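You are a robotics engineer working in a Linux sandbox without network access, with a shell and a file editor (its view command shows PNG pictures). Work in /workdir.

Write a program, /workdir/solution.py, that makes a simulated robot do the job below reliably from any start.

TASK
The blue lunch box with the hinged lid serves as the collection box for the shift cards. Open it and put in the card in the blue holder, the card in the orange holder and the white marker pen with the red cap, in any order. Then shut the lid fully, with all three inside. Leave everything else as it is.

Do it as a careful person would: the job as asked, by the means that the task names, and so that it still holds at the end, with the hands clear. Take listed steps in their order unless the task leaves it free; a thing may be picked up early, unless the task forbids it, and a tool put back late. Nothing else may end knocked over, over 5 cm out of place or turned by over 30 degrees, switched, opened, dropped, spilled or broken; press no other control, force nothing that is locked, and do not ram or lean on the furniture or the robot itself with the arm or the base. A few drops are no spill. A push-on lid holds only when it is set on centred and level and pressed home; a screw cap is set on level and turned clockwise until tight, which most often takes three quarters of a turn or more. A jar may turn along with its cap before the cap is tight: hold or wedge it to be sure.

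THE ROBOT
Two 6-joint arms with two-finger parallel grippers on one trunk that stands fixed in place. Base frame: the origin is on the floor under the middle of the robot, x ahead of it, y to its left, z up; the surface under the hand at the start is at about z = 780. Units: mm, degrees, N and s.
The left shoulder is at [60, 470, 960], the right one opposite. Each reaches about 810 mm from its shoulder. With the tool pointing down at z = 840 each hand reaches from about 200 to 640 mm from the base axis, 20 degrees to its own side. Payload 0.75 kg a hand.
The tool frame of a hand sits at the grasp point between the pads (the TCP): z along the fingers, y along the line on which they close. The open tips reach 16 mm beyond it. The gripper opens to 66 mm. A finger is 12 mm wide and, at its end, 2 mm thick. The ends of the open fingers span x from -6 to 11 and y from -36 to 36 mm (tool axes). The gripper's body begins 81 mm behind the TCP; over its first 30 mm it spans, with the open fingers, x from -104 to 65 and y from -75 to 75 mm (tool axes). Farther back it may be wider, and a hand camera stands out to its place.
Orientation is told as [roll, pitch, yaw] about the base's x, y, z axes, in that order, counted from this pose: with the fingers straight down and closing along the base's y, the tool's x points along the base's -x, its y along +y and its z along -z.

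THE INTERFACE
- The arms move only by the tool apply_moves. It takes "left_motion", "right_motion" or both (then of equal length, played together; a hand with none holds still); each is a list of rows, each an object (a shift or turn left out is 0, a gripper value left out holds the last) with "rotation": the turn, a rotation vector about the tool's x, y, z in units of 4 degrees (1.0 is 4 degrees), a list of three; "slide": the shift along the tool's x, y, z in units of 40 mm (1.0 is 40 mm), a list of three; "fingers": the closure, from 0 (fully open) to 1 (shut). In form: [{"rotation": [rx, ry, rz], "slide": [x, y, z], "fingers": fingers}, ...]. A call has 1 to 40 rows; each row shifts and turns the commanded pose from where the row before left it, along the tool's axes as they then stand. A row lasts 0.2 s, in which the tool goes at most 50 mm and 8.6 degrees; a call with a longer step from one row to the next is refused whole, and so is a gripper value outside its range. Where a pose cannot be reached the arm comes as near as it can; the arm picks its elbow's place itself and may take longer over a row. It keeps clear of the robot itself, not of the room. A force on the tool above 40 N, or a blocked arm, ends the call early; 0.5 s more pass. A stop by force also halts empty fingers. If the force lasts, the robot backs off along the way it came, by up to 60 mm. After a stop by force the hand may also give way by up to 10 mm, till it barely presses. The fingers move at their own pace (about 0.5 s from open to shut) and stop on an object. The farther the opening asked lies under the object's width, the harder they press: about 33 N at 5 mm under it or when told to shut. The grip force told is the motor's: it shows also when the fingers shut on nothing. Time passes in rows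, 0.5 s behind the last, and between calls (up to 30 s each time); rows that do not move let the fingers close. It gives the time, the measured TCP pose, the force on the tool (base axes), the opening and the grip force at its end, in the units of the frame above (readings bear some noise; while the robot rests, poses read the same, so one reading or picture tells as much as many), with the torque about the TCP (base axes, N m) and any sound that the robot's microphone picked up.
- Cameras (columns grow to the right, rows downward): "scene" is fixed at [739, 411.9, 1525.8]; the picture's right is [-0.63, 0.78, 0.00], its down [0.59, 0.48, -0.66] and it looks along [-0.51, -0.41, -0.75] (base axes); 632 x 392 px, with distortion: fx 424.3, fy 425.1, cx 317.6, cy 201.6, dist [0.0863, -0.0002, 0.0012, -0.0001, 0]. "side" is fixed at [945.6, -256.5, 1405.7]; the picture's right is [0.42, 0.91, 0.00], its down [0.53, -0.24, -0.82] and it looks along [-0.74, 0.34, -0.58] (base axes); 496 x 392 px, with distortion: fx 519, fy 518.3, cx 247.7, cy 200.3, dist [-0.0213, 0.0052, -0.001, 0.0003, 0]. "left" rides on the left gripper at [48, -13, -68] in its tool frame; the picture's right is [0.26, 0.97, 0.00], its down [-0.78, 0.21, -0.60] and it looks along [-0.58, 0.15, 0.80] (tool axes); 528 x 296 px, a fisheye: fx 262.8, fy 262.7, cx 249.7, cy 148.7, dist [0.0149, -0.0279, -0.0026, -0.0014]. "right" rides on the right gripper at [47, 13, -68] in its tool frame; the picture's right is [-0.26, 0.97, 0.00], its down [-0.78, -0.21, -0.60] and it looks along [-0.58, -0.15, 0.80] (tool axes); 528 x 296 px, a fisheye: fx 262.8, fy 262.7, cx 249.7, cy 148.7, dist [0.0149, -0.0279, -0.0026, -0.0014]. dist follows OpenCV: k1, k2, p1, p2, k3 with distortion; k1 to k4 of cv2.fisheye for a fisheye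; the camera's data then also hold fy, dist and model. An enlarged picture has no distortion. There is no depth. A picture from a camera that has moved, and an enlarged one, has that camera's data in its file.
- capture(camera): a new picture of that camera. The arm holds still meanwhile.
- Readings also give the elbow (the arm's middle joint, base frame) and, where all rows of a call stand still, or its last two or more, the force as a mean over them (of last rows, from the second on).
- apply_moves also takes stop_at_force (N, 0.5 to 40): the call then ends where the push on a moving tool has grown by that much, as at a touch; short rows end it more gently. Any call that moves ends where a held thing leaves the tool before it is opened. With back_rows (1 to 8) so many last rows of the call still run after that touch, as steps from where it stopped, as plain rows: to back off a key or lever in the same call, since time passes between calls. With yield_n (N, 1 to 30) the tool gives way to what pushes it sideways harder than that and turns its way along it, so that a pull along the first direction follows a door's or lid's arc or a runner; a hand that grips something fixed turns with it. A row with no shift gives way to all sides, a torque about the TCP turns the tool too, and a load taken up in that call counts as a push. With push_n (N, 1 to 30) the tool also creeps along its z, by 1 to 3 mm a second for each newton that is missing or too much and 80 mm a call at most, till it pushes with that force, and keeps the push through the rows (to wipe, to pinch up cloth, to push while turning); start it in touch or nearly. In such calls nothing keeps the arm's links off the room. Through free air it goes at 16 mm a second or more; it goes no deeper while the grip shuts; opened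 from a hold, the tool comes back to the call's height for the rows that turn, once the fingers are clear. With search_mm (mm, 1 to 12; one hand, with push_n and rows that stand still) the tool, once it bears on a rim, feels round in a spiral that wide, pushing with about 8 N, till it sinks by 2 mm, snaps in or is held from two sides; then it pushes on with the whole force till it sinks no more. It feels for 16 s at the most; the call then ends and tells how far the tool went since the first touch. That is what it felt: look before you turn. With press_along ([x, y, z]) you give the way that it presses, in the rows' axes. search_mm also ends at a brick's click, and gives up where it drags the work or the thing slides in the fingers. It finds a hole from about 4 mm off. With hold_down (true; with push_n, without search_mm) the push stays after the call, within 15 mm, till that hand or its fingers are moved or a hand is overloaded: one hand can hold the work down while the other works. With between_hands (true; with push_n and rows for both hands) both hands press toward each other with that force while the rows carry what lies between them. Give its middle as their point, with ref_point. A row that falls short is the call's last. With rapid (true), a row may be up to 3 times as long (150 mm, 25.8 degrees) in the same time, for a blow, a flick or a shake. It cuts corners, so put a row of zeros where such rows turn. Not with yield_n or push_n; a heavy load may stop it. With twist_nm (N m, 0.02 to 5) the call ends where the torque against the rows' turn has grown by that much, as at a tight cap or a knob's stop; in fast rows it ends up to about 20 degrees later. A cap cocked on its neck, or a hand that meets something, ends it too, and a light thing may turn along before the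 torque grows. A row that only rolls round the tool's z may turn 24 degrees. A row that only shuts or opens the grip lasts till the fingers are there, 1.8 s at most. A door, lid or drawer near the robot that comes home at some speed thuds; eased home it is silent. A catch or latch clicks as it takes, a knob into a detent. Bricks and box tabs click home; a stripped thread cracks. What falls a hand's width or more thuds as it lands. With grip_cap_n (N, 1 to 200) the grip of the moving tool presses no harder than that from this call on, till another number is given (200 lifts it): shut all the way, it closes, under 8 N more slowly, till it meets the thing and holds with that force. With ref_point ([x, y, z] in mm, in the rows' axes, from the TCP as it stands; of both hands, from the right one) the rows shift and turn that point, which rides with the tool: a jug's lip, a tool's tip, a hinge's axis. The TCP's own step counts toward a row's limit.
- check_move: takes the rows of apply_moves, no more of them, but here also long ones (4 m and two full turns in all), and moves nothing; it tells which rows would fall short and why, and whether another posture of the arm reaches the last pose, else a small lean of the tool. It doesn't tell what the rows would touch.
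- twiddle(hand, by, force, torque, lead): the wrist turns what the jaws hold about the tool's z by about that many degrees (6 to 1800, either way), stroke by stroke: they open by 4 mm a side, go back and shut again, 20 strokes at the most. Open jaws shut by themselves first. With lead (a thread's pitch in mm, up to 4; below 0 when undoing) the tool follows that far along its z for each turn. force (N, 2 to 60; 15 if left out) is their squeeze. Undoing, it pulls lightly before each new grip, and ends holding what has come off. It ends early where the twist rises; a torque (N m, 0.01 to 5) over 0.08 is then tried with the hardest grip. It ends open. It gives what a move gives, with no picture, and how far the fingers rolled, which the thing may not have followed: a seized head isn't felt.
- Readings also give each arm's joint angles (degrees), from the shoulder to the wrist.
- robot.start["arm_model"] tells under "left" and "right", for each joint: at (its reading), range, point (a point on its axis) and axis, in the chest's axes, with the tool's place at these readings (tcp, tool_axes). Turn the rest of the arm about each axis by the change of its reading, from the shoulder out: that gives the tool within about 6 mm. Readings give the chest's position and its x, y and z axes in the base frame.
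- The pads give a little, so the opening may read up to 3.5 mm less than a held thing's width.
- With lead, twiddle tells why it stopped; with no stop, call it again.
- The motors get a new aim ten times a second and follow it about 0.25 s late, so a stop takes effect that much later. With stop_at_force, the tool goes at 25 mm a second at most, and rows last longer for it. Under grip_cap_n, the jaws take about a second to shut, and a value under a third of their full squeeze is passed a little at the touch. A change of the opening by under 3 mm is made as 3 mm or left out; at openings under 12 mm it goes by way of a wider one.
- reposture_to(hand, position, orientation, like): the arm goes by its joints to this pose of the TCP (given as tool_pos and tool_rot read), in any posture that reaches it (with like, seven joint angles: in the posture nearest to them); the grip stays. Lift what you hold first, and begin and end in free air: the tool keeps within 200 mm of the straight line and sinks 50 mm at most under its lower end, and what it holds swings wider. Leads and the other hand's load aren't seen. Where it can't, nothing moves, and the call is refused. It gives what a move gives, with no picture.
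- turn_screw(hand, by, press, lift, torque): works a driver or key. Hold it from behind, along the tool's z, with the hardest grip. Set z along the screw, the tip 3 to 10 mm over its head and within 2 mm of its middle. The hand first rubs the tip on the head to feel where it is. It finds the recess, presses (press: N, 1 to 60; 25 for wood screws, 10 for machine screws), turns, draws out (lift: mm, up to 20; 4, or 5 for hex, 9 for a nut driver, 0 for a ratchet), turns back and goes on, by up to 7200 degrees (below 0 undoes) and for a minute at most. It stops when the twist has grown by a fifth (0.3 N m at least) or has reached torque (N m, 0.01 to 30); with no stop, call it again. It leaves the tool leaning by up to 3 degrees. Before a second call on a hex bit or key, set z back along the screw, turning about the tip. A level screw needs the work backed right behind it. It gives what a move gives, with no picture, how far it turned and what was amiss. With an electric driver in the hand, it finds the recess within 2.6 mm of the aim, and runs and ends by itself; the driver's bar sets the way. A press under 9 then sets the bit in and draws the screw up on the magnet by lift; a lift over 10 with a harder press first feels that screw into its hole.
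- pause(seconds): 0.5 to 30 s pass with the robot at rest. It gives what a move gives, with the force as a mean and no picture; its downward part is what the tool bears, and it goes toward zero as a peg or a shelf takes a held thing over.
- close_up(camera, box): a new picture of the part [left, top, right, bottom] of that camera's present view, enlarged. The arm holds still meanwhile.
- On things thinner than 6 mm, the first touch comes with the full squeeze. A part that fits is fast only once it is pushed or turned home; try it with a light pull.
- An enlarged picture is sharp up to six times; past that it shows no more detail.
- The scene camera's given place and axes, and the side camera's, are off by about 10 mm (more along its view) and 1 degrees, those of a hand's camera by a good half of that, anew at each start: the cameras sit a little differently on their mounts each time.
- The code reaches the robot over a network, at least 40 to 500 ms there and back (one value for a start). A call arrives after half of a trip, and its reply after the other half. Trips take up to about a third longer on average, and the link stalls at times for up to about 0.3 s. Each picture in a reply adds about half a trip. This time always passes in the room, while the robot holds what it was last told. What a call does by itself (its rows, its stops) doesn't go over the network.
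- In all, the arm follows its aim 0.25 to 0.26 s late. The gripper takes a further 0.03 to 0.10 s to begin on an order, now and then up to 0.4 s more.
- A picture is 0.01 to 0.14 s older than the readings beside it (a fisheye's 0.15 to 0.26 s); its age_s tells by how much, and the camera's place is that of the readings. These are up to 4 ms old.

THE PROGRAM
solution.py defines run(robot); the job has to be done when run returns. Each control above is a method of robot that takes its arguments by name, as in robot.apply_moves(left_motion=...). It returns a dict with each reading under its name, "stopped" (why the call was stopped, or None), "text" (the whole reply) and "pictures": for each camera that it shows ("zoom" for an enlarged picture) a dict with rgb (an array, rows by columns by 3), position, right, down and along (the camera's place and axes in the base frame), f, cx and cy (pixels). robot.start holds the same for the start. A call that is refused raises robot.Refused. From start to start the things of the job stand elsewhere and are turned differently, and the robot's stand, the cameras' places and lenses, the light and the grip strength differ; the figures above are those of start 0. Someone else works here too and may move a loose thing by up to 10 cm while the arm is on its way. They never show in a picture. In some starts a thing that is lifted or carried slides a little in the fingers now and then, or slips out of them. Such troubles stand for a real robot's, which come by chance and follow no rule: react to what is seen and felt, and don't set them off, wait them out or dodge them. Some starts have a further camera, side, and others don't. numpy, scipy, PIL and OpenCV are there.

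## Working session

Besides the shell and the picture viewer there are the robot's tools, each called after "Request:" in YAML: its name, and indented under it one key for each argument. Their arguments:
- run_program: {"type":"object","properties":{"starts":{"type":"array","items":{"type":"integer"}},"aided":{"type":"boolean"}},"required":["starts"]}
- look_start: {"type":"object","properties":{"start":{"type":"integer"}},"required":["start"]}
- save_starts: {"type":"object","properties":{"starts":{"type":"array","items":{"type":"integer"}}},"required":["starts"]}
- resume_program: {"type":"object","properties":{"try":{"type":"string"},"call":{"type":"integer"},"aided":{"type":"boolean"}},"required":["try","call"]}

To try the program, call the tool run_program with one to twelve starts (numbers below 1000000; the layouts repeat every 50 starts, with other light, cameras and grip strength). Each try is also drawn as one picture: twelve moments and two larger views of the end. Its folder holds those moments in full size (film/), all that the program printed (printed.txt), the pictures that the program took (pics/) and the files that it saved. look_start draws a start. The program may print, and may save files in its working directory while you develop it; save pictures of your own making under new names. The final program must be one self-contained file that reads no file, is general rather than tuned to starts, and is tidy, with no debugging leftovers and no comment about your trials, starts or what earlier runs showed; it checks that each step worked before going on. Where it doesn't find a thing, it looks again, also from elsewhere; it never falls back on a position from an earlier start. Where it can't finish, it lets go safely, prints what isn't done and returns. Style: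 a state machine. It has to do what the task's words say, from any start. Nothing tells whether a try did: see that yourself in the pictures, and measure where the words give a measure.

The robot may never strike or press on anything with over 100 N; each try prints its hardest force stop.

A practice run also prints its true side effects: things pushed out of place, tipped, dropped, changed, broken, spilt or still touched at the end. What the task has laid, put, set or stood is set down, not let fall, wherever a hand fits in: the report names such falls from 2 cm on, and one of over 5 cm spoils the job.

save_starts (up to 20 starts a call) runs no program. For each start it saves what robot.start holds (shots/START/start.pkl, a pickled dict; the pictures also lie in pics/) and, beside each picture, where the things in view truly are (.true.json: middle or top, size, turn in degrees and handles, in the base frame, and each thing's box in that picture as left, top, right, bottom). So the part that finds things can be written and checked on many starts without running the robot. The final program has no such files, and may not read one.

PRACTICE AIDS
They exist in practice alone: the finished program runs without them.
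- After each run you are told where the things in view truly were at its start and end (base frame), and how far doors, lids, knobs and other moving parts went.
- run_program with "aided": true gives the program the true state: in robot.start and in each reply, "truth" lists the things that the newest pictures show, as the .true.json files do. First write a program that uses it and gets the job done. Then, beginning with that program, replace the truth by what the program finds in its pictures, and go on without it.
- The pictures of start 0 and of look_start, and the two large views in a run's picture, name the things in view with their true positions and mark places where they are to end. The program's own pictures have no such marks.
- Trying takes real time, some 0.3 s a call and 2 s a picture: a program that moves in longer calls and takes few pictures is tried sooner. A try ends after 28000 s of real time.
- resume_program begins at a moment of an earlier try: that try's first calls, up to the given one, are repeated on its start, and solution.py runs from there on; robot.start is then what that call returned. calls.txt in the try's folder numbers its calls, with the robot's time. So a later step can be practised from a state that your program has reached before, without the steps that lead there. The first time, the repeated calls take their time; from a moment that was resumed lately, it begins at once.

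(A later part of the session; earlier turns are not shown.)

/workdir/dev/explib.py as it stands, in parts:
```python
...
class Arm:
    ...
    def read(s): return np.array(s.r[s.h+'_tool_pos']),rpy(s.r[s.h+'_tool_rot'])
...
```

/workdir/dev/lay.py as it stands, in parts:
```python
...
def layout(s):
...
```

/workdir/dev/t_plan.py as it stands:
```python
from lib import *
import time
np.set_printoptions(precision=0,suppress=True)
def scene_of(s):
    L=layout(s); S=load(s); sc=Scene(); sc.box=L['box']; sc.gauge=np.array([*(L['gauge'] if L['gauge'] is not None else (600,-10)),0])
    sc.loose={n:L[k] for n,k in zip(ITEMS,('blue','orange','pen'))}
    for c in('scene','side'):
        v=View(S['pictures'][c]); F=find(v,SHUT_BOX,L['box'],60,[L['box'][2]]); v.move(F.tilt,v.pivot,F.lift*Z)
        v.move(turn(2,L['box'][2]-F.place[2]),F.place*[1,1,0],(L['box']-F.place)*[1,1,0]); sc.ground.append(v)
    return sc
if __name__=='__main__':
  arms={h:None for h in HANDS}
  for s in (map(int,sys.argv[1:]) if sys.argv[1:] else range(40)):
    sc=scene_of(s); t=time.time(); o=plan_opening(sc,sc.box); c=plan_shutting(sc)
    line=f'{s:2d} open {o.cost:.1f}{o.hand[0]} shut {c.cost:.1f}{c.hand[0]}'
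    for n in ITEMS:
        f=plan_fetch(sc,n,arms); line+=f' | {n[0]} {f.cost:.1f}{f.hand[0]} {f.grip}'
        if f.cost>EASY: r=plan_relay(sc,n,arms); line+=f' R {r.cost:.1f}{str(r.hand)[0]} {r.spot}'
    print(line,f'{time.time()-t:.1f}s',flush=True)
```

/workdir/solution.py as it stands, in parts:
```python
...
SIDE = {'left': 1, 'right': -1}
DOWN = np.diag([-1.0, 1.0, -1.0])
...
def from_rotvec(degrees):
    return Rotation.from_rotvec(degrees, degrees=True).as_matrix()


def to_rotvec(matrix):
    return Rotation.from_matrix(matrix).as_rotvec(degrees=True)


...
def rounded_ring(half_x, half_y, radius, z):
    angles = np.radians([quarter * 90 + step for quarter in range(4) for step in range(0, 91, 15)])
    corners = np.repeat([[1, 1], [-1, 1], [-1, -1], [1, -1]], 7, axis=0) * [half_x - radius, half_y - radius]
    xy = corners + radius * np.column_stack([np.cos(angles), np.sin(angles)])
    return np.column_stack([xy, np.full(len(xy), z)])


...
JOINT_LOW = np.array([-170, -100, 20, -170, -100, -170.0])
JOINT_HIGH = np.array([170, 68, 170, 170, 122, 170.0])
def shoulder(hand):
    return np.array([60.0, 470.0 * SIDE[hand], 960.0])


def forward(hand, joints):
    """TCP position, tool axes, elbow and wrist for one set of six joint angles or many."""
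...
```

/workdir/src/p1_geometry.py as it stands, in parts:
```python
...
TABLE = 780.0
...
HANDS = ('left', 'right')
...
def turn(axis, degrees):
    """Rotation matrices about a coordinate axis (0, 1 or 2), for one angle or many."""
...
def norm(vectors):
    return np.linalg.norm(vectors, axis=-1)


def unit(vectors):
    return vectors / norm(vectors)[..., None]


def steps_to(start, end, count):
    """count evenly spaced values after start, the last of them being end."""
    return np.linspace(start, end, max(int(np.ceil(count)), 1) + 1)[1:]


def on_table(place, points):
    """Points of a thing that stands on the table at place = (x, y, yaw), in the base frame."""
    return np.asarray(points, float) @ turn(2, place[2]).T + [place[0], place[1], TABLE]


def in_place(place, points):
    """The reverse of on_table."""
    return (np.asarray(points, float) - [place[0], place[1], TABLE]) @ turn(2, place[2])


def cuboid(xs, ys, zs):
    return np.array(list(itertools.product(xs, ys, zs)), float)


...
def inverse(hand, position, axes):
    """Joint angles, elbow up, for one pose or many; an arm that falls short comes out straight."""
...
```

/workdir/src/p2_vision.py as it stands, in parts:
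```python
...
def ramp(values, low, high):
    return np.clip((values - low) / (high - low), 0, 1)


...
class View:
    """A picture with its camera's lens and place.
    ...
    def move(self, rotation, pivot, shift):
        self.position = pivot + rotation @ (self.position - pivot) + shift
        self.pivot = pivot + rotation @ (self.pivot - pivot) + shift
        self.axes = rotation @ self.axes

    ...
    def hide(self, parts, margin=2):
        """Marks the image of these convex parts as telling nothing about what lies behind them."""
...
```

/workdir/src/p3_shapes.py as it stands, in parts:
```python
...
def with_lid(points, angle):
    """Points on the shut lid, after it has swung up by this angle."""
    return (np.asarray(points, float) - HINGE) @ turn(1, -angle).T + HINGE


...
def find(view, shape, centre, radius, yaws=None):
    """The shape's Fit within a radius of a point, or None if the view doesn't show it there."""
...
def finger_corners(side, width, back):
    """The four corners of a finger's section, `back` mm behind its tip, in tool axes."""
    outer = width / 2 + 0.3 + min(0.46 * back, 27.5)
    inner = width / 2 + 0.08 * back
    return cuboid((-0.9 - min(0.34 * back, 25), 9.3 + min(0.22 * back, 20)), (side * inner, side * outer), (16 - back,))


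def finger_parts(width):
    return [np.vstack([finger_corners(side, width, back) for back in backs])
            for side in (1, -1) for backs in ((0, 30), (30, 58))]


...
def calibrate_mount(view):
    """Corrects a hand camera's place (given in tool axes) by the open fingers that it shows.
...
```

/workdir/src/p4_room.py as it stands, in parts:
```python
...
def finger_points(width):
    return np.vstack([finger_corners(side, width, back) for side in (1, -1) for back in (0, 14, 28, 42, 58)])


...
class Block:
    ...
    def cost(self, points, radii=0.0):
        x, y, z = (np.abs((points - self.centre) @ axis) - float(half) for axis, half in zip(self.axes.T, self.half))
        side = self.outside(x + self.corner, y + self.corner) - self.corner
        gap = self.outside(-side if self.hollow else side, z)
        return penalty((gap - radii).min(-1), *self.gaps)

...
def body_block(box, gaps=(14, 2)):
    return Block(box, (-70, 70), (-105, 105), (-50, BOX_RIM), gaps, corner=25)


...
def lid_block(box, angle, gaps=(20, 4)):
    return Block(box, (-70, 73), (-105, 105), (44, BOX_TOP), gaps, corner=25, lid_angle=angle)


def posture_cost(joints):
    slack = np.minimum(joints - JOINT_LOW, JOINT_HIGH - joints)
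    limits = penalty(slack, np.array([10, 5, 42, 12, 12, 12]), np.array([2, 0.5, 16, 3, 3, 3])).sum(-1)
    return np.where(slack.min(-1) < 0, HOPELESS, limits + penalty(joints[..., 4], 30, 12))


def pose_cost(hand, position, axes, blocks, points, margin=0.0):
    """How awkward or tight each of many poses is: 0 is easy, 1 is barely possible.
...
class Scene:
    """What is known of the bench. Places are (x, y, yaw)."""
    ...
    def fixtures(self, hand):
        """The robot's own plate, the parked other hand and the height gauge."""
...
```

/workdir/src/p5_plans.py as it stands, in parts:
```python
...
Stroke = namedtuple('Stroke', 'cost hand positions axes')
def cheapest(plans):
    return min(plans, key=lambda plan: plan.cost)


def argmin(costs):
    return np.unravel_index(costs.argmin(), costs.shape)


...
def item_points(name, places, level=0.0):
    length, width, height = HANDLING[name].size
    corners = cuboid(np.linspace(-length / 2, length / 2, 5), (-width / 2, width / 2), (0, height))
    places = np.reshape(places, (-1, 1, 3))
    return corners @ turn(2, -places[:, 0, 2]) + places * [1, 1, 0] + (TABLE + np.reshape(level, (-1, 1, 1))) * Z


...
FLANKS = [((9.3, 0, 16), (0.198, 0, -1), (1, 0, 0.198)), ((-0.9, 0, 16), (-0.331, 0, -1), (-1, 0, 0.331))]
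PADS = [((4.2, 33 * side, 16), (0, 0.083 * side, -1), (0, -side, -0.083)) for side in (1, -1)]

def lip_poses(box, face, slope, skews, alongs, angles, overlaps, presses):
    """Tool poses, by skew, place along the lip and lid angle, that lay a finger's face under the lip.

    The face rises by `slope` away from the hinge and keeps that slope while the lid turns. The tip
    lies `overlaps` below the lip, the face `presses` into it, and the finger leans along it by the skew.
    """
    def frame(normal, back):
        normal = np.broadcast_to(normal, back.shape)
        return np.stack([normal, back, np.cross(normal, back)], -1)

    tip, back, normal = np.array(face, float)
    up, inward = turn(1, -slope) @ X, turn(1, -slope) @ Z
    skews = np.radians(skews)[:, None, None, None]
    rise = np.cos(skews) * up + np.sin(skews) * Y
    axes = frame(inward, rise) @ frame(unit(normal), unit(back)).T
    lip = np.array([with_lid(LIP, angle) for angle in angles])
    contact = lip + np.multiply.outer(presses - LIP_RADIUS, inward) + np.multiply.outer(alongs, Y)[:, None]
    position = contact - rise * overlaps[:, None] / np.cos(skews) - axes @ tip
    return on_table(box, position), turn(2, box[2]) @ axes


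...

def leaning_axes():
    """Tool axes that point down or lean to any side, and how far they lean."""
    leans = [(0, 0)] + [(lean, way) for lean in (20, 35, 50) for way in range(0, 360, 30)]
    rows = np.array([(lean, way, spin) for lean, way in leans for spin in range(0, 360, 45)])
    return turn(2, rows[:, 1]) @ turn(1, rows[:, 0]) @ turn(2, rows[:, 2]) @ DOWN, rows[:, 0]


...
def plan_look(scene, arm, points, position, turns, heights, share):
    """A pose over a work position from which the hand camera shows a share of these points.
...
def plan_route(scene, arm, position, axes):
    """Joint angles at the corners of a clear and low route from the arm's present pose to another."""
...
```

```bash
cd /workdir; python - <<'E'
p='src/p5_plans.py'; s=open(p).read()
a=s.index("def lip_poses("); b=s.index("def leaning_axes")
s=s[:a]+'''SKEWS = np.arange(-60, 61, 10)


def lip_poses(box, face, angles, slopes, skews, alongs, overlaps, gaps):
    """Tool poses that lay a face of a finger under the lip of the turning lid; the arguments broadcast.

    The face rises by its slope away from the hinge and lies a gap from the lip's axis. The finger
    leans along the lip by its skew, and its tip lies an overlap below the lip.
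    """
    def frame(normal, back):
        return np.stack(np.broadcast_arrays(normal, back, np.cross(normal, back)), -1)

    tip, back, normal = np.array(face, float)
    up, inward = turn(1, -slopes) @ X, turn(1, -slopes) @ Z
    skews, alongs, overlaps, gaps = (np.asarray(values)[..., None] for values in (np.radians(skews), alongs, overlaps, gaps))
    rise = np.cos(skews) * up + np.sin(skews) * Y
    axes = frame(inward, rise) @ frame(unit(normal), unit(back)).T
    lip = HINGE + turn(1, -angles) @ (LIP - HINGE) + alongs * Y
    return on_table(box, lip - gaps * inward - overlaps * rise / np.cos(skews) - axes @ tip), turn(2, box[2]) @ axes


class Opening:
    """The shut fingers lift the lid by its lip, on a sloping flank, until it falls open."""
    faces, width = FLANKS, 0.0
    starts = cuboid((70,), SKEWS, (-18, 0, 18))
    ends = cuboid((35, 50, 70, 95), SKEWS, (88,))
    opening_steps = 5

    @staticmethod
    def poses(box, face, starts, ends):
        angles = np.array([0, 0, 0, 5, 12, 20, 30, 40, 50, 60, 70, 80, 88.0])
        overlaps = np.concatenate([[12], np.full(12, 20)])
        gaps = LIP_RADIUS + np.concatenate([[22, 8], np.full(11, -5)])
        slopes, skews = blend(starts, ends, ramp(angles, 15, 75))
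        return angles, *lip_poses(box, face, angles, slopes, skews, starts[:, 2:], overlaps, gaps)

    @staticmethod
    def preference(starts, ends):
        return (starts[:, 1] / 90) ** 2 + np.abs(starts[:, 2]) / 200 + norm((ends - starts)[:, :2]) / 250


class Shutting:
    """The open fingers stand astride the lid's edge: the rear one tips it over, the front one lets it down."""
    faces, width = PADS, OPEN_WIDTH
    starts = cuboid((35, 45, 55, 70, 85, 100, 115), SKEWS[1:-1], (-66, -33, 0, 33, 66))
    ends = np.array([(slope, skew, last) for slope, last in ((55, 6), (70, 15), (85, 28), (100, 42)) for skew in SKEWS[1:-1]])
    opening_steps = 3

    @staticmethod
    def poses(box, face, starts, ends):
        pushing = np.tile([112, 112, 105, 96, 87, 78, 70.0], (len(starts), 1))
        angles = np.hstack([pushing, np.linspace(50, ends[:, 2], 5, axis=1)])
        slopes, skews = blend(starts, ends, ramp(angles, 80, 45))
        edge = turn(1, slopes - angles) @ ([66.5, 0, 63.5] - LIP)
        overlaps, gaps = 26 - edge[..., 0], OPEN_WIDTH + 4 - np.maximum(edge[..., 2], LIP_RADIUS)
        overlaps[:, 0] -= 62
        overlaps[:, 7:], gaps[:, 7:] = np.linspace(24, 14, 5), LIP_RADIUS
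        return np.minimum(angles, LID_OPEN), *lip_poses(box, face, angles, slopes, skews, starts[:, 2:], overlaps, gaps)

    @staticmethod
    def preference(starts, ends):
        steep = (np.maximum(75 - starts[:, 0], 0) / 45) ** 2
        return steep + (starts[:, 1] / 90) ** 2 + np.abs(starts[:, 2]) / 400 + norm((ends - starts)[:, :2]) / 250 + ends[:, 2] / 50


def blend(starts, ends, shares):
    """Slopes and skews along strokes."""
    return [starts[:, [column]] + (ends - starts)[:, [column]] * shares for column in (0, 1)]


def stroke_costs(scene, box, hand, kind, face, starts, ends, steps):
    """The cost and the poses of some strokes at the lid, over their first steps."""
    angles, positions, axes = kind.poses(box, face, starts, ends)
    angles, positions, axes = np.broadcast_to(angles, positions.shape[:2])[:, :steps], positions[:, :steps], axes[:, :steps]
    costs = pose_cost(hand, positions, axes, scene.fixtures(hand), finger_points(kind.width))
    palm = positions[..., None, :] + PALM @ np.swapaxes(axes, -1, -2)
    by_shut_lid = on_table(box, (in_place(box, palm) - HINGE) @ turn(1, -angles) + HINGE)
    costs += body_block(box).cost(palm) + lid_block(box, 0, (16, 3)).cost(by_shut_lid)
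    return costs.max(-1) + kind.preference(starts, ends), positions, axes


def plan_stroke(scene, box, kind, hands=HANDS):
    """The best Opening or Shutting stroke: the best starts are tried with every end."""
    plans = []
    for hand, face in itertools.product(hands, kind.faces):
        unturned = kind.starts * [1, 1, 0]
        costs = stroke_costs(scene, box, hand, kind, face, kind.starts, unturned, kind.opening_steps)[0]
        best = kind.starts[np.argsort(costs)[:8 if costs.min() < HOPELESS else 1]]
        starts, ends = np.repeat(best, len(kind.ends), axis=0), np.tile(kind.ends, (len(best), 1))
        costs, positions, axes = stroke_costs(scene, box, hand, kind, face, starts, ends, None)
        plans.append(Stroke(costs.min(), hand, positions[costs.argmin()], axes[costs.argmin()]))
        if 'DEBUG' in globals(): DEBUG.append((round(costs.min(), 1), hand[0], kind.faces.index(face), starts[costs.argmin()], ends[costs.argmin()]))
    return cheapest(plans)


'''+s[b:]
open(p,'w').write(s)
E
cat > dev/t_plan2.py <<'E'
import t_plan,lib
from t_plan import *
for s in (map(int,sys.argv[1:]) if sys.argv[1:] else range(40)):
    L=layout(s); sc=Scene(); sc.box=L['box']; sc.gauge=np.array([*(L['gauge'] if L['gauge'] is not None else (600,-10)),0]); t=time.time(); line=f'{s:2d} {sc.box}'
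    for k in (Opening,Shutting):
        lib.DEBUG=[]; plan_stroke(sc,sc.box,k); d=min(lib.DEBUG,key=lambda d:d[0]); line+=f' | {d[0]} {d[1]}{d[2]} {d[3]} {d[4]}'
    print(line,f'{time.time()-t:.1f}')
E
python dev/t_plan2.py
```

```text
 0 [ 527.   66. -180.] | 0.1 l0 [70.  0.  0.] [ 50. -10.  88.] | 0.8 l0 [ 55. -20. -66.] [ 55 -10   6] 1.1
 1 [ 392.   33. -179.] | 0.4 l1 [ 70. -10.   0.] [ 70. -10.  88.] | 0.3 l1 [ 70. -10. -33.] [ 55 -10   6] 1.3
 2 [552.  17. -93.] | 0.3 r1 [ 70. -10.   0.] [ 35. -20.  88.] | 1.0 l0 [100. -20. -33.] [ 85 -40  28] 0.6
 3 [493. -33. 178.] | 0.1 l1 [ 70. -10.   0.] [ 50. -20.  88.] | 1.1 r0 [45. 10. 33.] [55 10  6] 1.3
 4 [497.  31.  17.] | 50.0 l0 [70.  0.  0.] [70.  0. 88.] | 0.4 l1 [70. 20. 33.] [55 40  6] 0.7
 5 [360.   4.  -9.] | 3.4 r0 [ 70. -30. -18.] [ 70. -30.  88.] | 0.3 l1 [70. 10.  0.] [55 40  6] 0.7
 6 [371.  66. 177.] | 1.6 l0 [70.  0.  0.] [70.  0. 88.] | 0.2 l1 [ 70. -10.   0.] [ 55 -10   6] 1.5
 7 [ 395.   10. -180.] | 0.2 l1 [70.  0.  0.] [70.  0. 88.] | 0.4 l1 [ 70. -10. -66.] [ 55 -10   6] 1.8
 8 [480.  16. -91.] | 0.1 r0 [ 70. -10.   0.] [ 50. -20.  88.] | 0.9 l0 [100. -20.   0.] [100 -20  42] 1.3
 9 [ 508.  -87. -109.] | 0.2 r0 [ 70.   0. -18.] [ 70. -10.  88.] | 0.7 r0 [ 55. -20. -66.] [ 55 -30   6] 1.2
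10 [ 473.   51. -177.] | 0.0 l0 [ 70. -10.   0.] [ 70. -10.  88.] | 0.5 l0 [ 70. -30. -66.] [ 55 -50   6] 1.3
11 [447.   4. -97.] | 0.1 r0 [70.  0.  0.] [50.  0. 88.] | 0.6 l0 [100. -10. -33.] [ 70 -40  15] 1.0
12 [533. 166. -93.] | 2.4 l0 [ 70. -40. -18.] [ 70. -40.  88.] | 0.3 l0 [ 70. -10.   0.] [ 55 -30   6] 0.7
13 [456. -27. 174.] | 0.0 r1 [70. 10.  0.] [70. 10. 88.] | 0.7 r0 [55. 10. 33.] [55 10  6] 1.4
14 [ 477.   16. -177.] | 0.1 l0 [70.  0.  0.] [ 50. -10.  88.] | 0.6 l1 [ 55. -20. -66.] [ 55 -10   6] 1.5
15 [ 440.   99. -180.] | 0.0 l1 [70.  0.  0.] [70.  0. 88.] | 0.3 l1 [ 70. -10. -33.] [ 55 -10   6] 1.4
16 [522. -26.   2.] | 50.0 l0 [70.  0.  0.] [70.  0. 88.] | 0.9 l0 [115.  10.  66.] [85 50 28] 0.6
17 [479. 127. -88.] | 2.3 r1 [ 70. -10. -18.] [ 35. -20.  88.] | 0.3 l0 [ 70. -10.   0.] [ 55 -40   6] 0.7
18 [449.  49.  12.] | 50.0 l0 [70.  0.  0.] [70.  0. 88.] | 0.3 l1 [70. 10. 33.] [55 30  6] 0.6
19 [ 482.  -11. -178.] | 0.1 l0 [ 70. -10.   0.] [ 50. -20.  88.] | 0.7 l0 [ 55. -20. -66.] [ 55 -20   6] 1.3
20 [440.  57.  80.] | 0.0 l0 [70. 10.  0.] [70. 10. 88.] | 0.4 l0 [70. 10. 66.] [55 10  6] 1.1
21 [ 513.   68. -167.] | 0.0 l1 [ 70. -20.   0.] [ 70. -20.  88.] | 0.5 l1 [ 55. -10. -66.] [ 55 -10   6] 1.2
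22 [ 490.   51. -180.] | 0.0 l1 [ 70. -10.   0.] [ 70. -10.  88.] | 0.5 l0 [ 55. -10. -66.] [ 55 -10   6] 1.4
23 [ 527.   60. -180.] | 0.1 l0 [70.  0.  0.] [ 50. -10.  88.] | 0.8 l0 [ 55. -20. -66.] [ 55 -20   6] 1.0
24 [ 375.  -40. -180.] | 1.6 l0 [70.  0.  0.] [ 70. -10.  88.] | 0.3 r0 [70. 10. 33.] [55 10  6] 1.6
25 [ 448.   10. -180.] | 0.0 l1 [ 70. -10.   0.] [ 70. -10.  88.] | 0.5 l0 [ 70. -30. -66.] [ 55 -50   6] 1.7
26 [496.   2.   3.] | 50.0 l0 [70.  0.  0.] [70.  0. 88.] | 0.9 l0 [115.  10.  33.] [85 40 28] 0.6
27 [621.  31.  86.] | 0.4 l0 [70. 20. 18.] [35. 30. 88.] | 2.6 r1 [115.  40.  66.] [100  50  42] 1.0
28 [440. -17. 173.] | 0.0 r1 [70. 10.  0.] [70. 10. 88.] | 0.5 r0 [55. 10. 33.] [55 10  6] 1.9
29 [499.  68. -91.] | 0.4 r1 [ 70.   0. -18.] [ 35. -10.  88.] | 0.6 l0 [100. -10. -33.] [ 70 -40  15] 1.0
30 [ 563.  -40. -180.] | 0.1 r1 [70. 10.  0.] [50. 20. 88.] | 2.2 r0 [35. 20. 66.] [55 20  6] 1.3
31 [435. 175.  -9.] | 50.0 l0 [70.  0.  0.] [70.  0. 88.] | 0.3 l0 [70.  0.  0.] [55 30  6] 1.0
32 [ 527.   71. -155.] | 0.1 l0 [ 70. -20.   0.] [ 70. -20.  88.] | 0.4 l1 [ 70. -20. -66.] [ 55 -20   6] 1.4
33 [366.  31.  -6.] | 5.2 r0 [ 70. -40. -18.] [ 70. -40.  88.] | 0.3 l1 [70. 10.  0.] [55 30  6] 1.1
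34 [525. 146.   2.] | 50.0 l0 [70.  0.  0.] [70.  0. 88.] | 0.6 l1 [85. 10.  0.] [85 20 28] 0.9
35 [398.  -9. 179.] | 0.1 l1 [70.  0.  0.] [ 70. -10.  88.] | 0.4 l1 [ 70. -20. -66.] [ 55 -10   6] 2.0
36 [524. 187.   7.] | 50.0 l0 [70.  0.  0.] [70.  0. 88.] | 0.4 l1 [85. 10.  0.] [70 30 15] 0.8
37 [ 456.   10. -180.] | 0.1 l0 [ 70. -10.   0.] [ 70. -20.  88.] | 0.6 l0 [ 70. -30. -66.] [ 55 -50   6] 1.7
38 [ 453.    9. -169.] | 0.0 l1 [ 70. -20.   0.] [ 70. -20.  88.] | 0.4 l1 [ 70. -20. -66.] [ 55 -20   6] 1.7
39 [547.  73. -93.] | 2.2 r1 [ 70. -10. -18.] [ 35. -20.  88.] | 0.6 l0 [100. -10. -33.] [ 70 -40  15] 0.8
```

```bash
cd /workdir; cat > dev/t_plan3.py <<'E'
import t_plan,lib
from t_plan import *
for s in map(int,sys.argv[1:]):
    L=layout(s); sc=Scene(); sc.box=box=L['box']; sc.gauge=np.array([*(L['gauge'] if L['gauge'] is not None else (600,-10)),0]); print(s,box)
    for h in HANDS:
      for fi,face in enumerate(FLANKS):
        for sk in range(-70,71,10):
            st=np.array([[70,sk,18*np.sign(sk)]],float); a,p,R=Opening.poses(box,face,st,st); p,R=p[0,2],R[0,2]; q=inverse(h,p,R)
            if q[2]<25: continue
            palm=p+PALM@R.T
            print('  ',h,fi,sk,q,'post %.1f all %.1f body %.1f lid %.1f low %.0f'%(posture_cost(q),pose_cost(h,p,R,sc.fixtures(h),NO_POINTS),body_block(box).cost(palm),lid_block(box,0,(16,3)).cost(palm),palm[:,2].min()-TABLE))
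E
python dev/t_plan3.py 31 18 4 36
```

```text
31 [435. 175.  -9.]
   left 0 30 [ 20.  71.  25.  37. 106.  18.] post 50.0 all 50.0 body 0.0 lid 0.0 low 39
   left 0 40 [18. 67. 38. 45. 99. 11.] post 1.5 all 2.2 body 0.0 lid 1.3 low 22
   left 0 50 [17. 66. 45. 53. 95.  4.] post 0.4 all 50.0 body 0.3 lid 5.5 low 5
   left 0 60 [16. 66. 51. 63. 92. -3.] post 0.3 all 50.0 body 6.3 lid 8.1 low -12
   left 0 70 [16. 67. 54. 72. 91. -9.] post 1.0 all 50.0 body 48.9 lid 5.4 low -28
   left 1 50 [  17.   73.   32.   55.  105. -171.] post 50.0 all 50.0 body 0.1 lid 1.8 low -1
   left 1 60 [  16.   72.   40.   63.  101. -178.] post 50.0 all 50.0 body 5.1 lid 3.2 low -17
   left 1 70 [ 17.  73.  44.  72.  99. 176.] post 50.0 all 50.0 body 26.1 lid 6.5 low -33
18 [449.  49.  12.]
   left 0 40 [26. 64. 44. 52. 76. 26.] post 0.3 all 1.1 body 0.0 lid 1.3 low 22
   left 0 50 [25. 61. 54. 64. 70. 14.] post 0.0 all 7.9 body 0.3 lid 5.5 low 5
   left 0 60 [25. 62. 60. 76. 66.  2.] post 0.0 all 50.0 body 6.3 lid 8.1 low -12
   left 0 70 [26. 65. 60. 89. 66. -8.] post 0.0 all 50.0 body 48.9 lid 5.4 low -28
   left 1 40 [  25.   71.   32.   55.   86. -151.] post 50.0 all 50.0 body 0.0 lid 0.4 low 15
   left 1 50 [  24.   67.   45.   64.   79. -163.] post 1.0 all 50.0 body 0.1 lid 1.8 low -1
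   left 1 60 [  24.   66.   52.   75.   75. -175.] post 50.0 all 50.0 body 5.1 lid 3.2 low -17
   left 1 70 [ 25.  69.  52.  87.  73. 176.] post 50.0 all 50.0 body 26.1 lid 6.5 low -33
4 [497.  31.  17.]
   left 0 50 [24. 73. 31. 61. 72. 27.] post 50.0 all 50.0 body 0.3 lid 5.5 low 5
   left 0 60 [24. 70. 41. 74. 65. 13.] post 50.0 all 50.0 body 6.3 lid 8.1 low -12
   left 0 70 [25. 73. 42. 86. 62.  3.] post 50.0 all 50.0 body 48.9 lid 5.4 low -28
   left 1 60 [  24.   78.   26.   73.   75. -160.] post 50.0 all 50.0 body 5.1 lid 3.2 low -17
   left 1 70 [  25.   81.   27.   84.   71. -169.] post 50.0 all 50.0 body 26.1 lid 6.5 low -33
36 [524. 187.   7.]
   left 0 60 [10. 78. 26. 66. 89. 13.] post 50.0 all 50.0 body 6.3 lid 8.1 low -12
   left 0 70 [10. 78. 32. 76. 85.  5.] post 50.0 all 50.0 body 48.9 lid 5.4 low -28
```

```bash
cd /workdir; cat > dev/t_plan3.py <<'E'
import t_plan,lib
from t_plan import *
F=[]
for side in(1,-1):
  for x,fl,sg in((9.3,0.198,1),(-0.9,-0.331,-1)):
    for phi in (0,20,40,60,75):
        n=np.cos(np.radians(phi))*unit(np.array([sg,0,abs(fl)]))+np.sin(np.radians(phi))*unit(np.array([0,-side,-0.083]))
        F.append((((x,33*side,16),(fl,0.083*side,-1),n),side,sg,phi))
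def best(sc,box,slope=72):
    out=[]
    for h in HANDS:
      for face,side,sg,phi in F:
        st=cuboid((slope,),np.arange(-60,61,5),(-22,0,22)); a,p,R=Opening.poses(box,face,st,st); p,R=p[:,1:4],R[:,1:4]; q=inverse(h,p,R)
        other=np.vstack([finger_corners(-side,66,b) for b in (0,14,28,42,58)])
        palm=p[...,None,:]+np.vstack([PALM,other])@np.swapaxes(R,-1,-2)
        c=(pose_cost(h,p,R,sc.fixtures(h),NO_POINTS)+body_block(box).cost(palm)+lid_block(box,0,(14,3)).cost(palm)).max(1)+(st[:,1]/120)**2
        i=c.argmin(); out.append((round(c[i],1),h,side,sg,phi,st[i],q[i,1]))
    return min(out,key=lambda o:o[0])
for s in map(int,sys.argv[1:]):
    L=layout(s); sc=Scene(); sc.box=box=L['box']; sc.gauge=np.array([*(L['gauge'] if L['gauge'] is not None else (600,-10)),0]); print(s,box)
    for d in([0,0,0],[-25,0,0],[-15,0,12],[-25,0,20],[-30,0,35]):
        b=best(sc,box+d); print('   ',d,*b)
        if b[0]<0.6: break
E
python dev/t_plan3.py 4 5 16 18 26 31 33 34 36 12 17 39 6 24 0
```

```text
4 [497.  31.  17.]
    [0, 0, 0] 2.6 left -1 -1 60 [72. 60. 22.] [ 30.  62.  41.  49.  65. 154.]
    [-25, 0, 0] 1.1 left 1 1 40 [72. 55. 22.] [ 30.  58.  49.  53.  62. -10.]
    [-15, 0, 12] 0.4 left 1 1 40 [72. 50. 22.] [30. 53. 57. 49. 54. -1.]
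5 [360.   4.  -9.]
    [0, 0, 0] 0.4 right 1 -1 40 [ 72. -60. -22.] [ 39.  50.  68.  61.  61. 158.]
16 [522. -26.   2.]
    [0, 0, 0] 50.2 left 1 -1 20 [ 72. -50.  22.] [  41.   78.   11.  -10.  141. -121.]
    [-25, 0, 0] 50.2 left 1 -1 20 [ 72. -50.  22.] [  42.   78.   11.   -8.  142. -119.]
    [-15, 0, 12] 21.1 left 1 -1 75 [72. 20. 22.] [ 33.  63.  40.  43.  63. -66.]
    [-25, 0, 20] 9.1 left 1 1 75 [72. 60. 22.] [ 37.  58.  50.  51.  44. -37.]
    [-30, 0, 35] 0.5 left 1 1 40 [72. 50. 22.] [35. 57. 49. 43. 47. 14.]
18 [449.  49.  12.]
    [0, 0, 0] 0.6 left 1 1 40 [72. 50. 22.] [ 30.  56.  51.  48.  68. -11.]
    [-25, 0, 0] 0.4 left 1 1 40 [72. 50. 22.] [ 32.  51.  62.  50.  63. -14.]
26 [496.   2.   3.]
    [0, 0, 0] 25.0 left 1 -1 75 [72. 35. 22.] [ 29.  61.  51.  62.  62. -92.]
    [-25, 0, 0] 10.6 left 1 1 75 [72. 60. 22.] [ 34.  62.  42.  52.  63. -49.]
    [-15, 0, 12] 6.1 left 1 1 60 [72. 55. 22.] [ 34.  61.  42.  47.  61. -23.]
    [-25, 0, 20] 1.0 left 1 1 40 [72. 50. 22.] [33. 59. 45. 46. 60.  2.]
    [-30, 0, 35] 0.4 left 1 1 40 [72. 50. 22.] [35. 48. 68. 50. 41.  4.]
31 [435. 175.  -9.]
    [0, 0, 0] 0.4 left 1 1 40 [72. 50. 22.] [ 22.  53.  57.  44.  86. -33.]
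33 [366.  31.  -6.]
    [0, 0, 0] 0.4 left 1 1 40 [72. 50. 22.] [ 38.  54.  56.  48.  74. -20.]
34 [525. 146.   2.]
    [0, 0, 0] 9.2 left 1 1 75 [72. 60. 22.] [ 19.  58.  52.  53.  72. -63.]
    [-25, 0, 0] 2.2 left -1 -1 60 [72. 60. 22.] [ 20.  60.  45.  48.  82. 136.]
    [-15, 0, 12] 1.0 left 1 1 40 [72. 50. 22.] [ 19.  59.  46.  47.  76. -15.]
    [-25, 0, 20] 0.4 left 1 1 40 [72. 50. 22.] [ 19.  50.  63.  50.  65. -17.]
36 [524. 187.   7.]
    [0, 0, 0] 1.9 left -1 -1 60 [72. 60. 22.] [ 15.  59.  47.  48.  81. 135.]
    [-25, 0, 0] 0.9 left 1 1 40 [72. 50. 22.] [ 16.  57.  49.  46.  82. -23.]
    [-15, 0, 12] 0.3 left -1 -1 40 [72. 55. 22.] [ 14.  54.  56.  50.  77. 159.]
12 [533. 166. -93.]
    [0, 0, 0] 0.4 left 1 -1 40 [ 72. -60. -22.] [  51.   54.   59.  -57.   68. -159.]
17 [479. 127. -88.]
    [0, 0, 0] 0.3 right 1 -1 40 [ 72. -55.   0.] [ 54.  56.  54. -31.  27. -55.]
39 [547.  73. -93.]
    [0, 0, 0] 0.3 right 1 -1 40 [ 72. -55.   0.] [ 46.  56.  54. -29.  26. -58.]
6 [371.  66. 177.]
    [0, 0, 0] 0.2 left -1 -1 40 [ 72.  55. -22.] [ 70.  41.  83. -39.  89.  41.]
24 [ 375.  -40. -180.]
    [0, 0, 0] 0.2 right 1 -1 40 [ 72. -55.   0.] [ 71.  52.  62. -37.  99.  37.]
0 [ 527.   66. -180.]
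    [0, 0, 0] 0.2 left -1 -1 20 [ 72.  50. -22.] [ 57.  54.  58. -48.  90.  47.]
```

```bash
cd /workdir; cat > src/p6_arm.py <<'E'


# ---------------------------------------------------------------- moving an arm

class Setback(Exception):
    """A step didn't work out."""


def joint_play(hand, joints):
    """How far a joint's command must lead it: a part for the arm's weight, and one for friction."""
    _, axes, elbow, wrist = forward(hand, joints)
    outward = unit((wrist - shoulder(hand)) * [1, 1, 0])
    ahead, aside = axes[:, 2] @ outward, axes[:, 2] @ np.cross(Z, outward) * SIDE[hand]
    at_elbow = (wrist - elbow) @ outward / 300 + ahead / 4
    at_shoulder = (elbow - shoulder(hand)) @ outward / 300 + at_elbow
    weight = np.array([0, -0.92 * at_shoulder, -0.28 * at_elbow, -0.6 * aside, -0.48 * ahead, 0])
    return weight, np.array([0.19, 0.37 + 0.52 * abs(at_shoulder), 0.57 * abs(at_elbow), 0.14, 0.26, 0.22])


def axes_of(reading):
    return Rotation.from_euler('xyz', reading, degrees=True).as_matrix() @ DOWN


class Arm:
    """One arm with its hand camera.

    The true tool is turned by `twist` (in tool axes) and stands `lift` higher than the motors tell;
    the camera measures both. `position` and `axes` are the true ones.
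    """

    def __init__(self, robot, hand):
        self.robot, self.hand = robot, hand
        self.twist, self.lift = np.eye(3), 0.0
        self.bias = np.zeros((2, 6))
        self.command = None
        self.load = None
        self.mount = None
        self.read(robot.start)

    def read(self, reply):
        self.reply = reply
        self.told = np.array(reply[self.hand + '_tool_pos']), axes_of(reply[self.hand + '_tool_rot'])
        self.joints = inverse(self.hand, *self.told)
        self.width = reply[self.hand + '_width']

    @property
    def position(self):
        return self.told[0] + self.lift * Z

    @property
    def axes(self):
        return self.told[1] @ self.twist

    def joints_for(self, positions, axes):
        return inverse(self.hand, positions - self.lift * Z, axes @ self.twist.T).clip(JOINT_LOW + 1, JOINT_HIGH - 0.5)

    def points(self):
        """Points of the fingers and of what they hold, in tool axes."""
        return np.vstack([finger_points(self.width), NO_POINTS if self.load is None else self.load])

    def synchronise(self):
        """Tells the arm its present pose outright, so that the relative rows have a known start."""
        self.command = self.joints + joint_play(self.hand, self.joints)[0]
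        position, axes = forward(self.hand, self.command)[:2]
        self.read(self.robot.reposture_to(
            hand=self.hand, position=position.tolist(), like=list(self.reply[self.hand + '_joint angles']),
            orientation=Rotation.from_matrix(axes @ DOWN).as_euler('xyz', degrees=True).tolist()))

    def send(self, rows):
        self.read(self.robot.apply_moves(**{self.hand + '_motion': rows}))
        if self.reply['stopped']:
            self.command = None
            raise Setback(f'the {self.hand} arm stopped: {self.reply["stopped"]}')

    def follow(self, path, touching=False):
        """Moves through a list of joint angles, one a row, allowing for sag and friction."""
        if self.command is None:
            self.synchronise()
        commands, before = [self.command], self.joints
        way = np.zeros(6)
        for joints in path:
            weight, friction = joint_play(self.hand, joints)
            moving = np.abs(joints - before) > 0.02
            way = np.where(moving, np.sign(joints - before), way)
            low, high = weight + np.outer((-1, 1), friction) + self.bias
            command = joints + np.where(moving, np.where(way > 0, high, low), np.clip(commands[-1] - before, low, high))
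            change = np.abs(command - commands[-1])
            commands += list(steps_to(commands[-1], command, max(change.sum() / 8.4, change[:3].sum() / 3.4)))
            before = joints
        positions, axes = forward(self.hand, np.array(commands + 2 * commands[-1:]))[:2]
        rows = [{'rotation': (to_rotvec(axes[row].T @ axes[row + 1]) / 4).tolist(),
                 'slide': ((positions[row + 1] - positions[row]) @ axes[row] / 40).tolist()} for row in range(len(axes) - 1)]
        for first in range(0, len(rows), 40):
            self.send(rows[first:first + 40])
        self.command = commands[-1]
        error = path[-1] - self.joints
        if np.abs(error).max() > 4:
            self.command = None
            raise Setback(f'the {self.hand} arm fell short')
        if not touching:
            self.bias = (self.bias + 0.5 * error * [way < 0, way > 0]).clip(-0.7, 0.7)

    def route(self, corners):
        """Moves from corner to corner by the joints."""
        path = [self.joints]
        for corner in corners[1:]:
            goal = self.joints_for(*forward(self.hand, corner)[:2])
            change = np.abs(goal - path[-1])
            path += list(steps_to(path[-1], goal, max(change.sum() / 7.5, change[:3].sum() / 3))) + [goal]
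        self.follow(path[1:])

    def line(self, positions, axes=None, step=10.0, touching=False):
        """Moves in straight lines through one pose or several, at most `step` mm a row."""
        positions = np.reshape(positions, (-1, 3))
        turns = np.broadcast_to(self.axes if axes is None else axes, (len(positions), 3, 3))
        start, start_axes, path = self.position, self.axes, []
        for end, end_axes in zip(positions, turns):
            change = to_rotvec(end_axes @ start_axes.T)
            shares = steps_to(0, 1, max(norm(end - start) / step, norm(change) / 4))[:, None]
            path += list(self.joints_for(start + shares * (end - start), from_rotvec(shares * change) @ start_axes))
            start, start_axes = end, end_axes
        self.follow(path, touching)

    def settle(self, position, axes):
        """Goes to a pose in free air and trims what error is left."""
        for _ in range(3):
            self.line(position, axes)
            if norm(self.position - position) < 1.6:
                break

    def grip(self, width):
        if abs(width - self.width) > 2:
            self.send([{'fingers': 1 - width / OPEN_WIDTH}])

    def calibrate(self, picture):
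        """Measures the camera's place on the hand from a picture of the open fingers."""
        view = View(picture)
        view.move(self.told[1].T, self.told[0], -self.told[0])
        support = calibrate_mount(view)
        if self.mount is None or support > self.mount.support:
            self.mount, view.support = view, support

    def masked(self, view):
        """A view in tool axes, with the fingers and what they hold hidden."""
        view.position, view.axes, view.seen = self.mount.position, self.mount.axes, np.ones_like(view.seen)
        view.hide(finger_parts(self.width) + ([] if self.load is None else [self.load]))
        view.pivot = np.zeros(3)
        return view

    def unobstructed(self):
        """What the camera can see, in tool axes, less a border."""
        view = self.masked(copy.copy(self.mount))
        view.seen = cv2.erode(view.seen, np.ones((15, 15)), borderValue=0)
        return view

    def look(self):
        reply = self.robot.capture(camera=self.hand)
        self.read(reply)
        view = self.masked(View(reply['pictures'][self.hand]))
        view.move(self.axes, np.zeros(3), self.position)
        view.doubt = (2.5, 4.0)
        return view

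    def correct(self, view, rotation, lift):
        """Takes over what a fit has shown about the hand's true pose, and corrects its view as well."""
        self.twist = self.told[1].T @ rotation @ self.axes
        self.lift += lift
        view.move(rotation, view.pivot, lift * Z)
E
cat > dev/exp013.py <<'E'
import pickle
np.set_printoptions(precision=1,suppress=True)
def truth_of(r):
    T=r.get('truth',[]); o={}
    for t in T:
        if 'lid' in t['name'] and 'pivot' in t:
            u=-np.cross(t['axis'],Z); c=np.array(t['pivot'])+71*u; o['box']=np.array([c[0],c[1],np.degrees(np.arctan2(u[1],u[0]))]); o['lid']=t['now']
        if t['name']=='shift card holder': o.setdefault('cards',[]).append(np.array([*t['centre'][:2],t['yaw']]))
        if t['name']=='marker pen': o['pen']=np.array([*t['centre'][:2],t['yaw']])
        if 'plunger' in t['name']: o['gauge']=np.array([*t['centre'][:2],0])
    return o
def run(robot):
    arms={h:Arm(robot,h) for h in HANDS}; sc=Scene(); T=truth_of(robot.start); sc.box=T['box']; sc.gauge=T.get('gauge')
    def go(a,p,R): a.route(plan_route(sc,a,p,R))
    for h,a in arms.items():
        a.calibrate(robot.start['pictures'][h]); a.line(PARK[h],DOWN,step=25); print(h,a.position)
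    a=arms['left']; keep=[]
    def look(shape,place,pts,pos,R,heights,share,tag):
        pl=plan_look(sc,a,pts,pos,[R,R@turn(1,20),R@turn(1,-20)],heights,share); go(a,pl.positions,pl.axes); v=a.look(); keep.append((tag,a.reply,a.told,copy.copy(a.mount),a.twist,a.lift))
        f=find(v,shape,place,60,place[2]+np.arange(-15,16,5)); 
        if f is None: print(tag,'NOT FOUND'); return place
        a.correct(v,f.tilt,f.lift)
        print(tag,'cost %.1f off'%pl.cost,pl.positions-pos,'ctl',a.position-f.lift*Z-pl.positions,'score %.2f sup %.2f'%(f.score,f.support),'err',f.place-place,'x',f.x[3:],'dev',f.deviation,'twist',to_rotvec(a.twist),'lift %.1f'%a.lift); return f.place
    def now():
        return truth_of(robot.capture(camera='side'))|truth_of(robot.capture(camera='scene'))
    def drag(p,R,vec,press):
        a.grip(0); go(a,p+40*Z-R@TIP,R); a.line([p-press*Z-R@TIP],R,step=6,touching=True); print('  pressed',a.position+R@TIP-p,a.reply['left_wrist_force'])
        a.line([p+vec-press*Z-R@TIP],R,step=6,touching=True); print('  dragged',a.position+R@TIP-p,a.reply['left_wrist_force']); a.line(a.position+50*Z); a.grip(66)
    card=max(T['cards'],key=lambda c:c[1])
    for lean,vec,press in((0,[40,0,0],5),(40,[-40,0,0],5)):
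        R=turn(2,-30)@turn(1,-lean)@DOWN; pos=on_table(card,[0,0,16])
        pts=item_points('blue card',card)[0]
        seen=look(ITEMS['blue card'],card,pts,pos,R,(90,),1,'card'); seen=look(ITEMS['blue card'],card,pts,pos,R,(45,),1,'card')
        drag(on_table(seen,[0,0,6]),R,np.array(vec),press); c2=max(now()['cards'],key=lambda c:c[1]); print('card moved',c2-card); card=c2
    ring=lambda:on_table(sc.box,rounded_ring(75,111,30,43))
    for at,lean,vec,press in(([0,0],0,[-25,25,0],5),([30,60],30,[25,-25,0],8)):
        R=turn(2,-45)@turn(1,-lean)@DOWN; 
        seen=look(SHUT_BOX,sc.box,ring(),on_table(sc.box,[*at,83]),R,(60,90,120),0.75,'box')
        drag(on_table(seen,[*at,67]),R,np.array(vec),press); b=now()['box']; print('box moved',b-sc.box); sc.box=b
    n=np.cos(np.radians(40))*unit(np.array([1,0,.198]))+np.sin(np.radians(40))*unit(np.array([0,-1,-0.083])); face=((9.3,33,16),(0.198,0.083,-1),n)
    st=np.array([[72.,50,20]]); en=np.array([[72.,50,88]])
    _,P,R=Opening.poses(sc.box,face,st,en)
    seen=look(SHUT_BOX,sc.box,ring(),P[0,0],R[0,0],(40,70,100),0.75,'hook')
    ang,P,R=Opening.poses(seen,face,st,en); print(inverse('left',P[0],R[0]).round())
    go(a,P[0,0]+30*Z,R[0,0]); a.settle(P[0,0],R[0,0])
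    for k in range(1,len(ang)):
        a.line(P[0,k],R[0,k],step=4,touching=True); t=truth_of(a.reply); print(ang[k],'ctl',a.position-P[0,k],'lid',t.get('lid'),t.get('box',0)-sc.box)
        if k in(2,5): a.look()
    a.line(a.position-50*a.axes[:,2]); sc.lid_open=True; sc.box=now()['box']; go(a,PARK['left'],DOWN)
    keep.append(('open',{c:robot.capture(camera=c) for c in robot.start['pictures']}))
    pl=plan_stroke(sc,sc.box,Shutting,('left',)); print(pl.cost)
    seen=look(OPEN_BOX,sc.box,np.vstack([ring(),on_table(sc.box,with_lid(rounded_ring(75,111,30,50),105))]),pl.positions[0],pl.axes[0],(30,60,90,120),0.6,'shut')
    pl=plan_stroke(sc,seen,Shutting,('left',)); go(a,pl.positions[0],pl.axes[0])
    for k in range(1,len(pl.positions)):
        a.line(pl.positions[k],pl.axes[k],step=6,touching=True); t=truth_of(a.reply); print(k,'ctl',a.position-pl.positions[k],'lid',t.get('lid'),t.get('box',0)-sc.box,[l for l in a.reply['text'].split('\n') if 'heard' in l])
    a.line(a.position+on_table([0,0,sc.box[2]],[25,0,10])-TABLE*Z,step=4); print(truth_of(a.reply).get('lid'),[l for l in a.reply['text'].split('\n') if 'heard' in l]); a.line(a.position+50*Z)
    for k in keep[:]:
        if len(k)>2: k[3].maps=None
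    pickle.dump([(k[0],k[1],*k[2:3],*([(k[3].position,k[3].axes),*k[4:]] if len(k)>2 else [])) for k in keep],open('keep.pkl','wb'))
E
cat src/p[1-6]*.py dev/exp013.py > solution.py
```

```text
(no output)
```

Request:
run_program:
  starts: [18,31]
  aided: true

```text
start 18: the program crashed; ended at 26 s after 7 calls; force stops 0; side effects: none; picture: runs/013_start18/film.png
truly, at the start (base frame, mm): second lunch box lid middle [452.0, 49.0, 847.0], turned to -0.0 degrees (shut 0.0, open 105.0); shift card holder middle [489.0, 262.0, 783.0], turned 17.0 degrees; shift card holder middle [362.0, -168.0, 783.0], turned -18.0 degrees; marker pen middle [320.0, -9.0, 789.0], turned -94.0 degrees; lunch box middle [449.0, 49.0, 801.0], turned 102.0 degrees; steel hob knob middle [399.0, -292.0, 792.0], turned 176.0 degrees; steel hob knob middle [451.0, -291.0, 792.0], turned -180.0 degrees; steel hob knob middle [498.0, -292.0, 792.0], turned -177.0 degrees; drilled valve casting middle [592.0, -38.0, 792.0], turned 180.0 degrees; 20 mm gauge block middle [565.0, -250.0, 790.0], turned -176.0 degrees; height gauge set key middle [700.0, -181.0, 977.0], slid to -0.0 (shut 0.0, open 5.0); height gauge plunger middle [700.0, -210.0, 1004.0], slid to -0.0 (shut 0.0, open 60.0)
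truly, at the end (base frame, mm): second lunch box lid middle [452.0, 49.0, 847.0], turned to -0.0 degrees (shut 0.0, open 105.0); shift card holder middle [489.0, 262.0, 783.0], turned 17.0 degrees; shift card holder middle [362.0, -168.0, 783.0], turned -18.0 degrees; marker pen middle [320.0, -9.0, 789.0], turned -94.0 degrees; lunch box middle [449.0, 49.0, 801.0], turned 102.0 degrees; main bench right drawer middle [620.0, 164.0, 666.0], slid to 0.0 (shut 0.0, open 320.0); drilled valve casting middle [592.0, -38.0, 792.0], turned 180.0 degrees; steel hob knob middle [399.0, -292.0, 792.0], turned 176.0 degrees; drilled valve casting middle [667.0, -39.0, 792.0], turned 180.0 degrees; steel hob knob middle [451.0, -291.0, 792.0], turned -180.0 degrees; drilled valve casting middle [742.0, -41.0, 792.0], turned 180.0 degrees; steel hob knob middle [498.0, -292.0, 792.0], turned -177.0 degrees
truly, parts that move: second lunch box lid turns from 0 (shut) to 105 (open) degrees: -0 at the start, -0 to -0 on the way, -0 at the end; height gauge set key slides from 0 (shut) to 5 (open) mm: -0 at the start, -0 to -0 on the way, -0 at the end; height gauge plunger slides from 0 (shut) to 60 (open) mm: -0 at the start, -0 to -0 on the way, -0 at the end; main bench right drawer slides from 0 (shut) to 320 (open) mm: 0 at the start, 0 to 0 on the way, 0 at the end
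left [ 170.5  261.3 1059.9]
right [ 168.8 -261.8 1060.5]
Traceback (most recent call last):
  File "solution.py", line 1134, in run
    seen=look(ITEMS['blue card'],card,pts,pos,R,(90,),1,'card'); seen=look(ITEMS['blue card'],card,pts,pos,R,(45,),1,'card')
  File "solution.py", line 1120, in look
    pl=plan_look(sc,a,pts,pos,[R,R@turn(1,20),R@turn(1,-20)],heights,share); go(a,pl.positions,pl.axes); v=a.look(); keep.append((tag,a.reply,a.told,copy.copy(a.mount),a.twist,a.lift))
                                                                                                           ~~~~~~^^
  File "solution.py", line 1091, in look
    self.read(reply)
    ~~~~~~~~~^^^^^^^
  File "solution.py", line 975, in read
    self.told = np.array(reply[self.hand + '_tool_pos']), axes_of(reply[self.hand + '_tool_rot'])
                         ~~~~~^^^^^^^^^^^^^^^^^^^^^^^^^
KeyError: 'left_tool_pos'

start 31: the program crashed; ended at 25 s after 7 calls; force stops 0; side effects: none; picture: runs/013_start31/film.png
truly, at the start (base frame, mm): second lunch box lid middle [438.0, 175.0, 847.0], turned to -0.0 degrees (shut 0.0, open 105.0); shift card holder middle [247.0, 279.0, 783.0], turned 52.0 degrees; shift card holder middle [255.0, -112.0, 783.0], turned 47.0 degrees; marker pen middle [255.0, 103.0, 789.0], turned -144.0 degrees; height gauge set key middle [600.0, -131.0, 977.0], slid to -0.0 (shut 0.0, open 5.0); height gauge plunger middle [600.0, -160.0, 1004.0], slid to -0.0 (shut 0.0, open 60.0); steel hob knob middle [299.0, -242.0, 792.0], turned 176.0 degrees; steel hob knob middle [351.0, -241.0, 792.0], turned -180.0 degrees; drilled valve casting middle [515.0, 12.0, 792.0], turned 180.0 degrees; steel hob knob middle [398.0, -242.0, 792.0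], turned -177.0 degrees; lunch box middle [435.0, 176.0, 801.0], turned 81.0 degrees; 20 mm gauge block middle [465.0, -200.0, 790.0], turned -176.0 degrees; drilled valve casting middle [590.0, 11.0, 792.0], turned 180.0 degrees
truly, at the end (base frame, mm): second lunch box lid middle [438.0, 175.0, 847.0], turned to -0.0 degrees (shut 0.0, open 105.0); shift card holder middle [247.0, 279.0, 783.0], turned 52.0 degrees; shift card holder middle [255.0, -112.0, 783.0], turned 47.0 degrees; marker pen middle [255.0, 103.0, 789.0], turned -144.0 degrees; lunch box middle [435.0, 176.0, 801.0], turned 81.0 degrees; steel hob knob middle [299.0, -242.0, 792.0], turned 176.0 degrees; steel hob knob middle [351.0, -241.0, 792.0], turned -180.0 degrees; steel hob knob middle [398.0, -242.0, 792.0], turned -177.0 degrees; main bench right drawer middle [520.0, 214.0, 666.0], slid to 0.0 (shut 0.0, open 320.0); 20 mm gauge block middle [465.0, -200.0, 790.0], turned -176.0 degrees; cotton rag middle [437.0, -402.0, 781.0], its own corners [[571.0, -314.0, 781.0], [314.0, -309.0, 782.0], [307.0, -481.0, 781.0], [563.0, -486.0, 781.0]], 100% lying open; drilled valve casting middle [515.0, 12.0, 792.0], turned 180.0 degrees; height gauge plunger middle [600.0, -160.0, 1004.0], slid to -0.0 (shut 0.0, open 60.0)
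truly, parts that move: second lunch box lid turns from 0 (shut) to 105 (open) degrees: -0 at the start, -0 to -0 on the way, -0 at the end; height gauge set key slides from 0 (shut) to 5 (open) mm: -0 at the start, -0 to -0 on the way, -0 at the end; height gauge plunger slides from 0 (shut) to 60 (open) mm: -0 at the start, -0 to -0 on the way, -0 at the end; main bench right drawer slides from 0 (shut) to 320 (open) mm: 0 at the start, 0 to 0 on the way, 0 at the end
left [ 169.4  261.1 1060.8]
right [ 170.2 -261.3 1060.2]
Traceback (most recent call last):
  File "solution.py", line 1134, in run
    seen=look(ITEMS['blue card'],card,pts,pos,R,(90,),1,'card'); seen=look(ITEMS['blue card'],card,pts,pos,R,(45,),1,'card')
  File "solution.py", line 1120, in look
    pl=plan_look(sc,a,pts,pos,[R,R@turn(1,20),R@turn(1,-20)],heights,share); go(a,pl.positions,pl.axes); v=a.look(); keep.append((tag,a.reply,a.told,copy.copy(a.mount),a.twist,a.lift))
                                                                                                           ~~~~~~^^
  File "solution.py", line 1091, in look
    self.read(reply)
    ~~~~~~~~~^^^^^^^
  File "solution.py", line 975, in read
    self.told = np.array(reply[self.hand + '_tool_pos']), axes_of(reply[self.hand + '_tool_rot'])
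                         ~~~~~^^^^^^^^^^^^^^^^^^^^^^^^^
KeyError: 'left_tool_pos'
```

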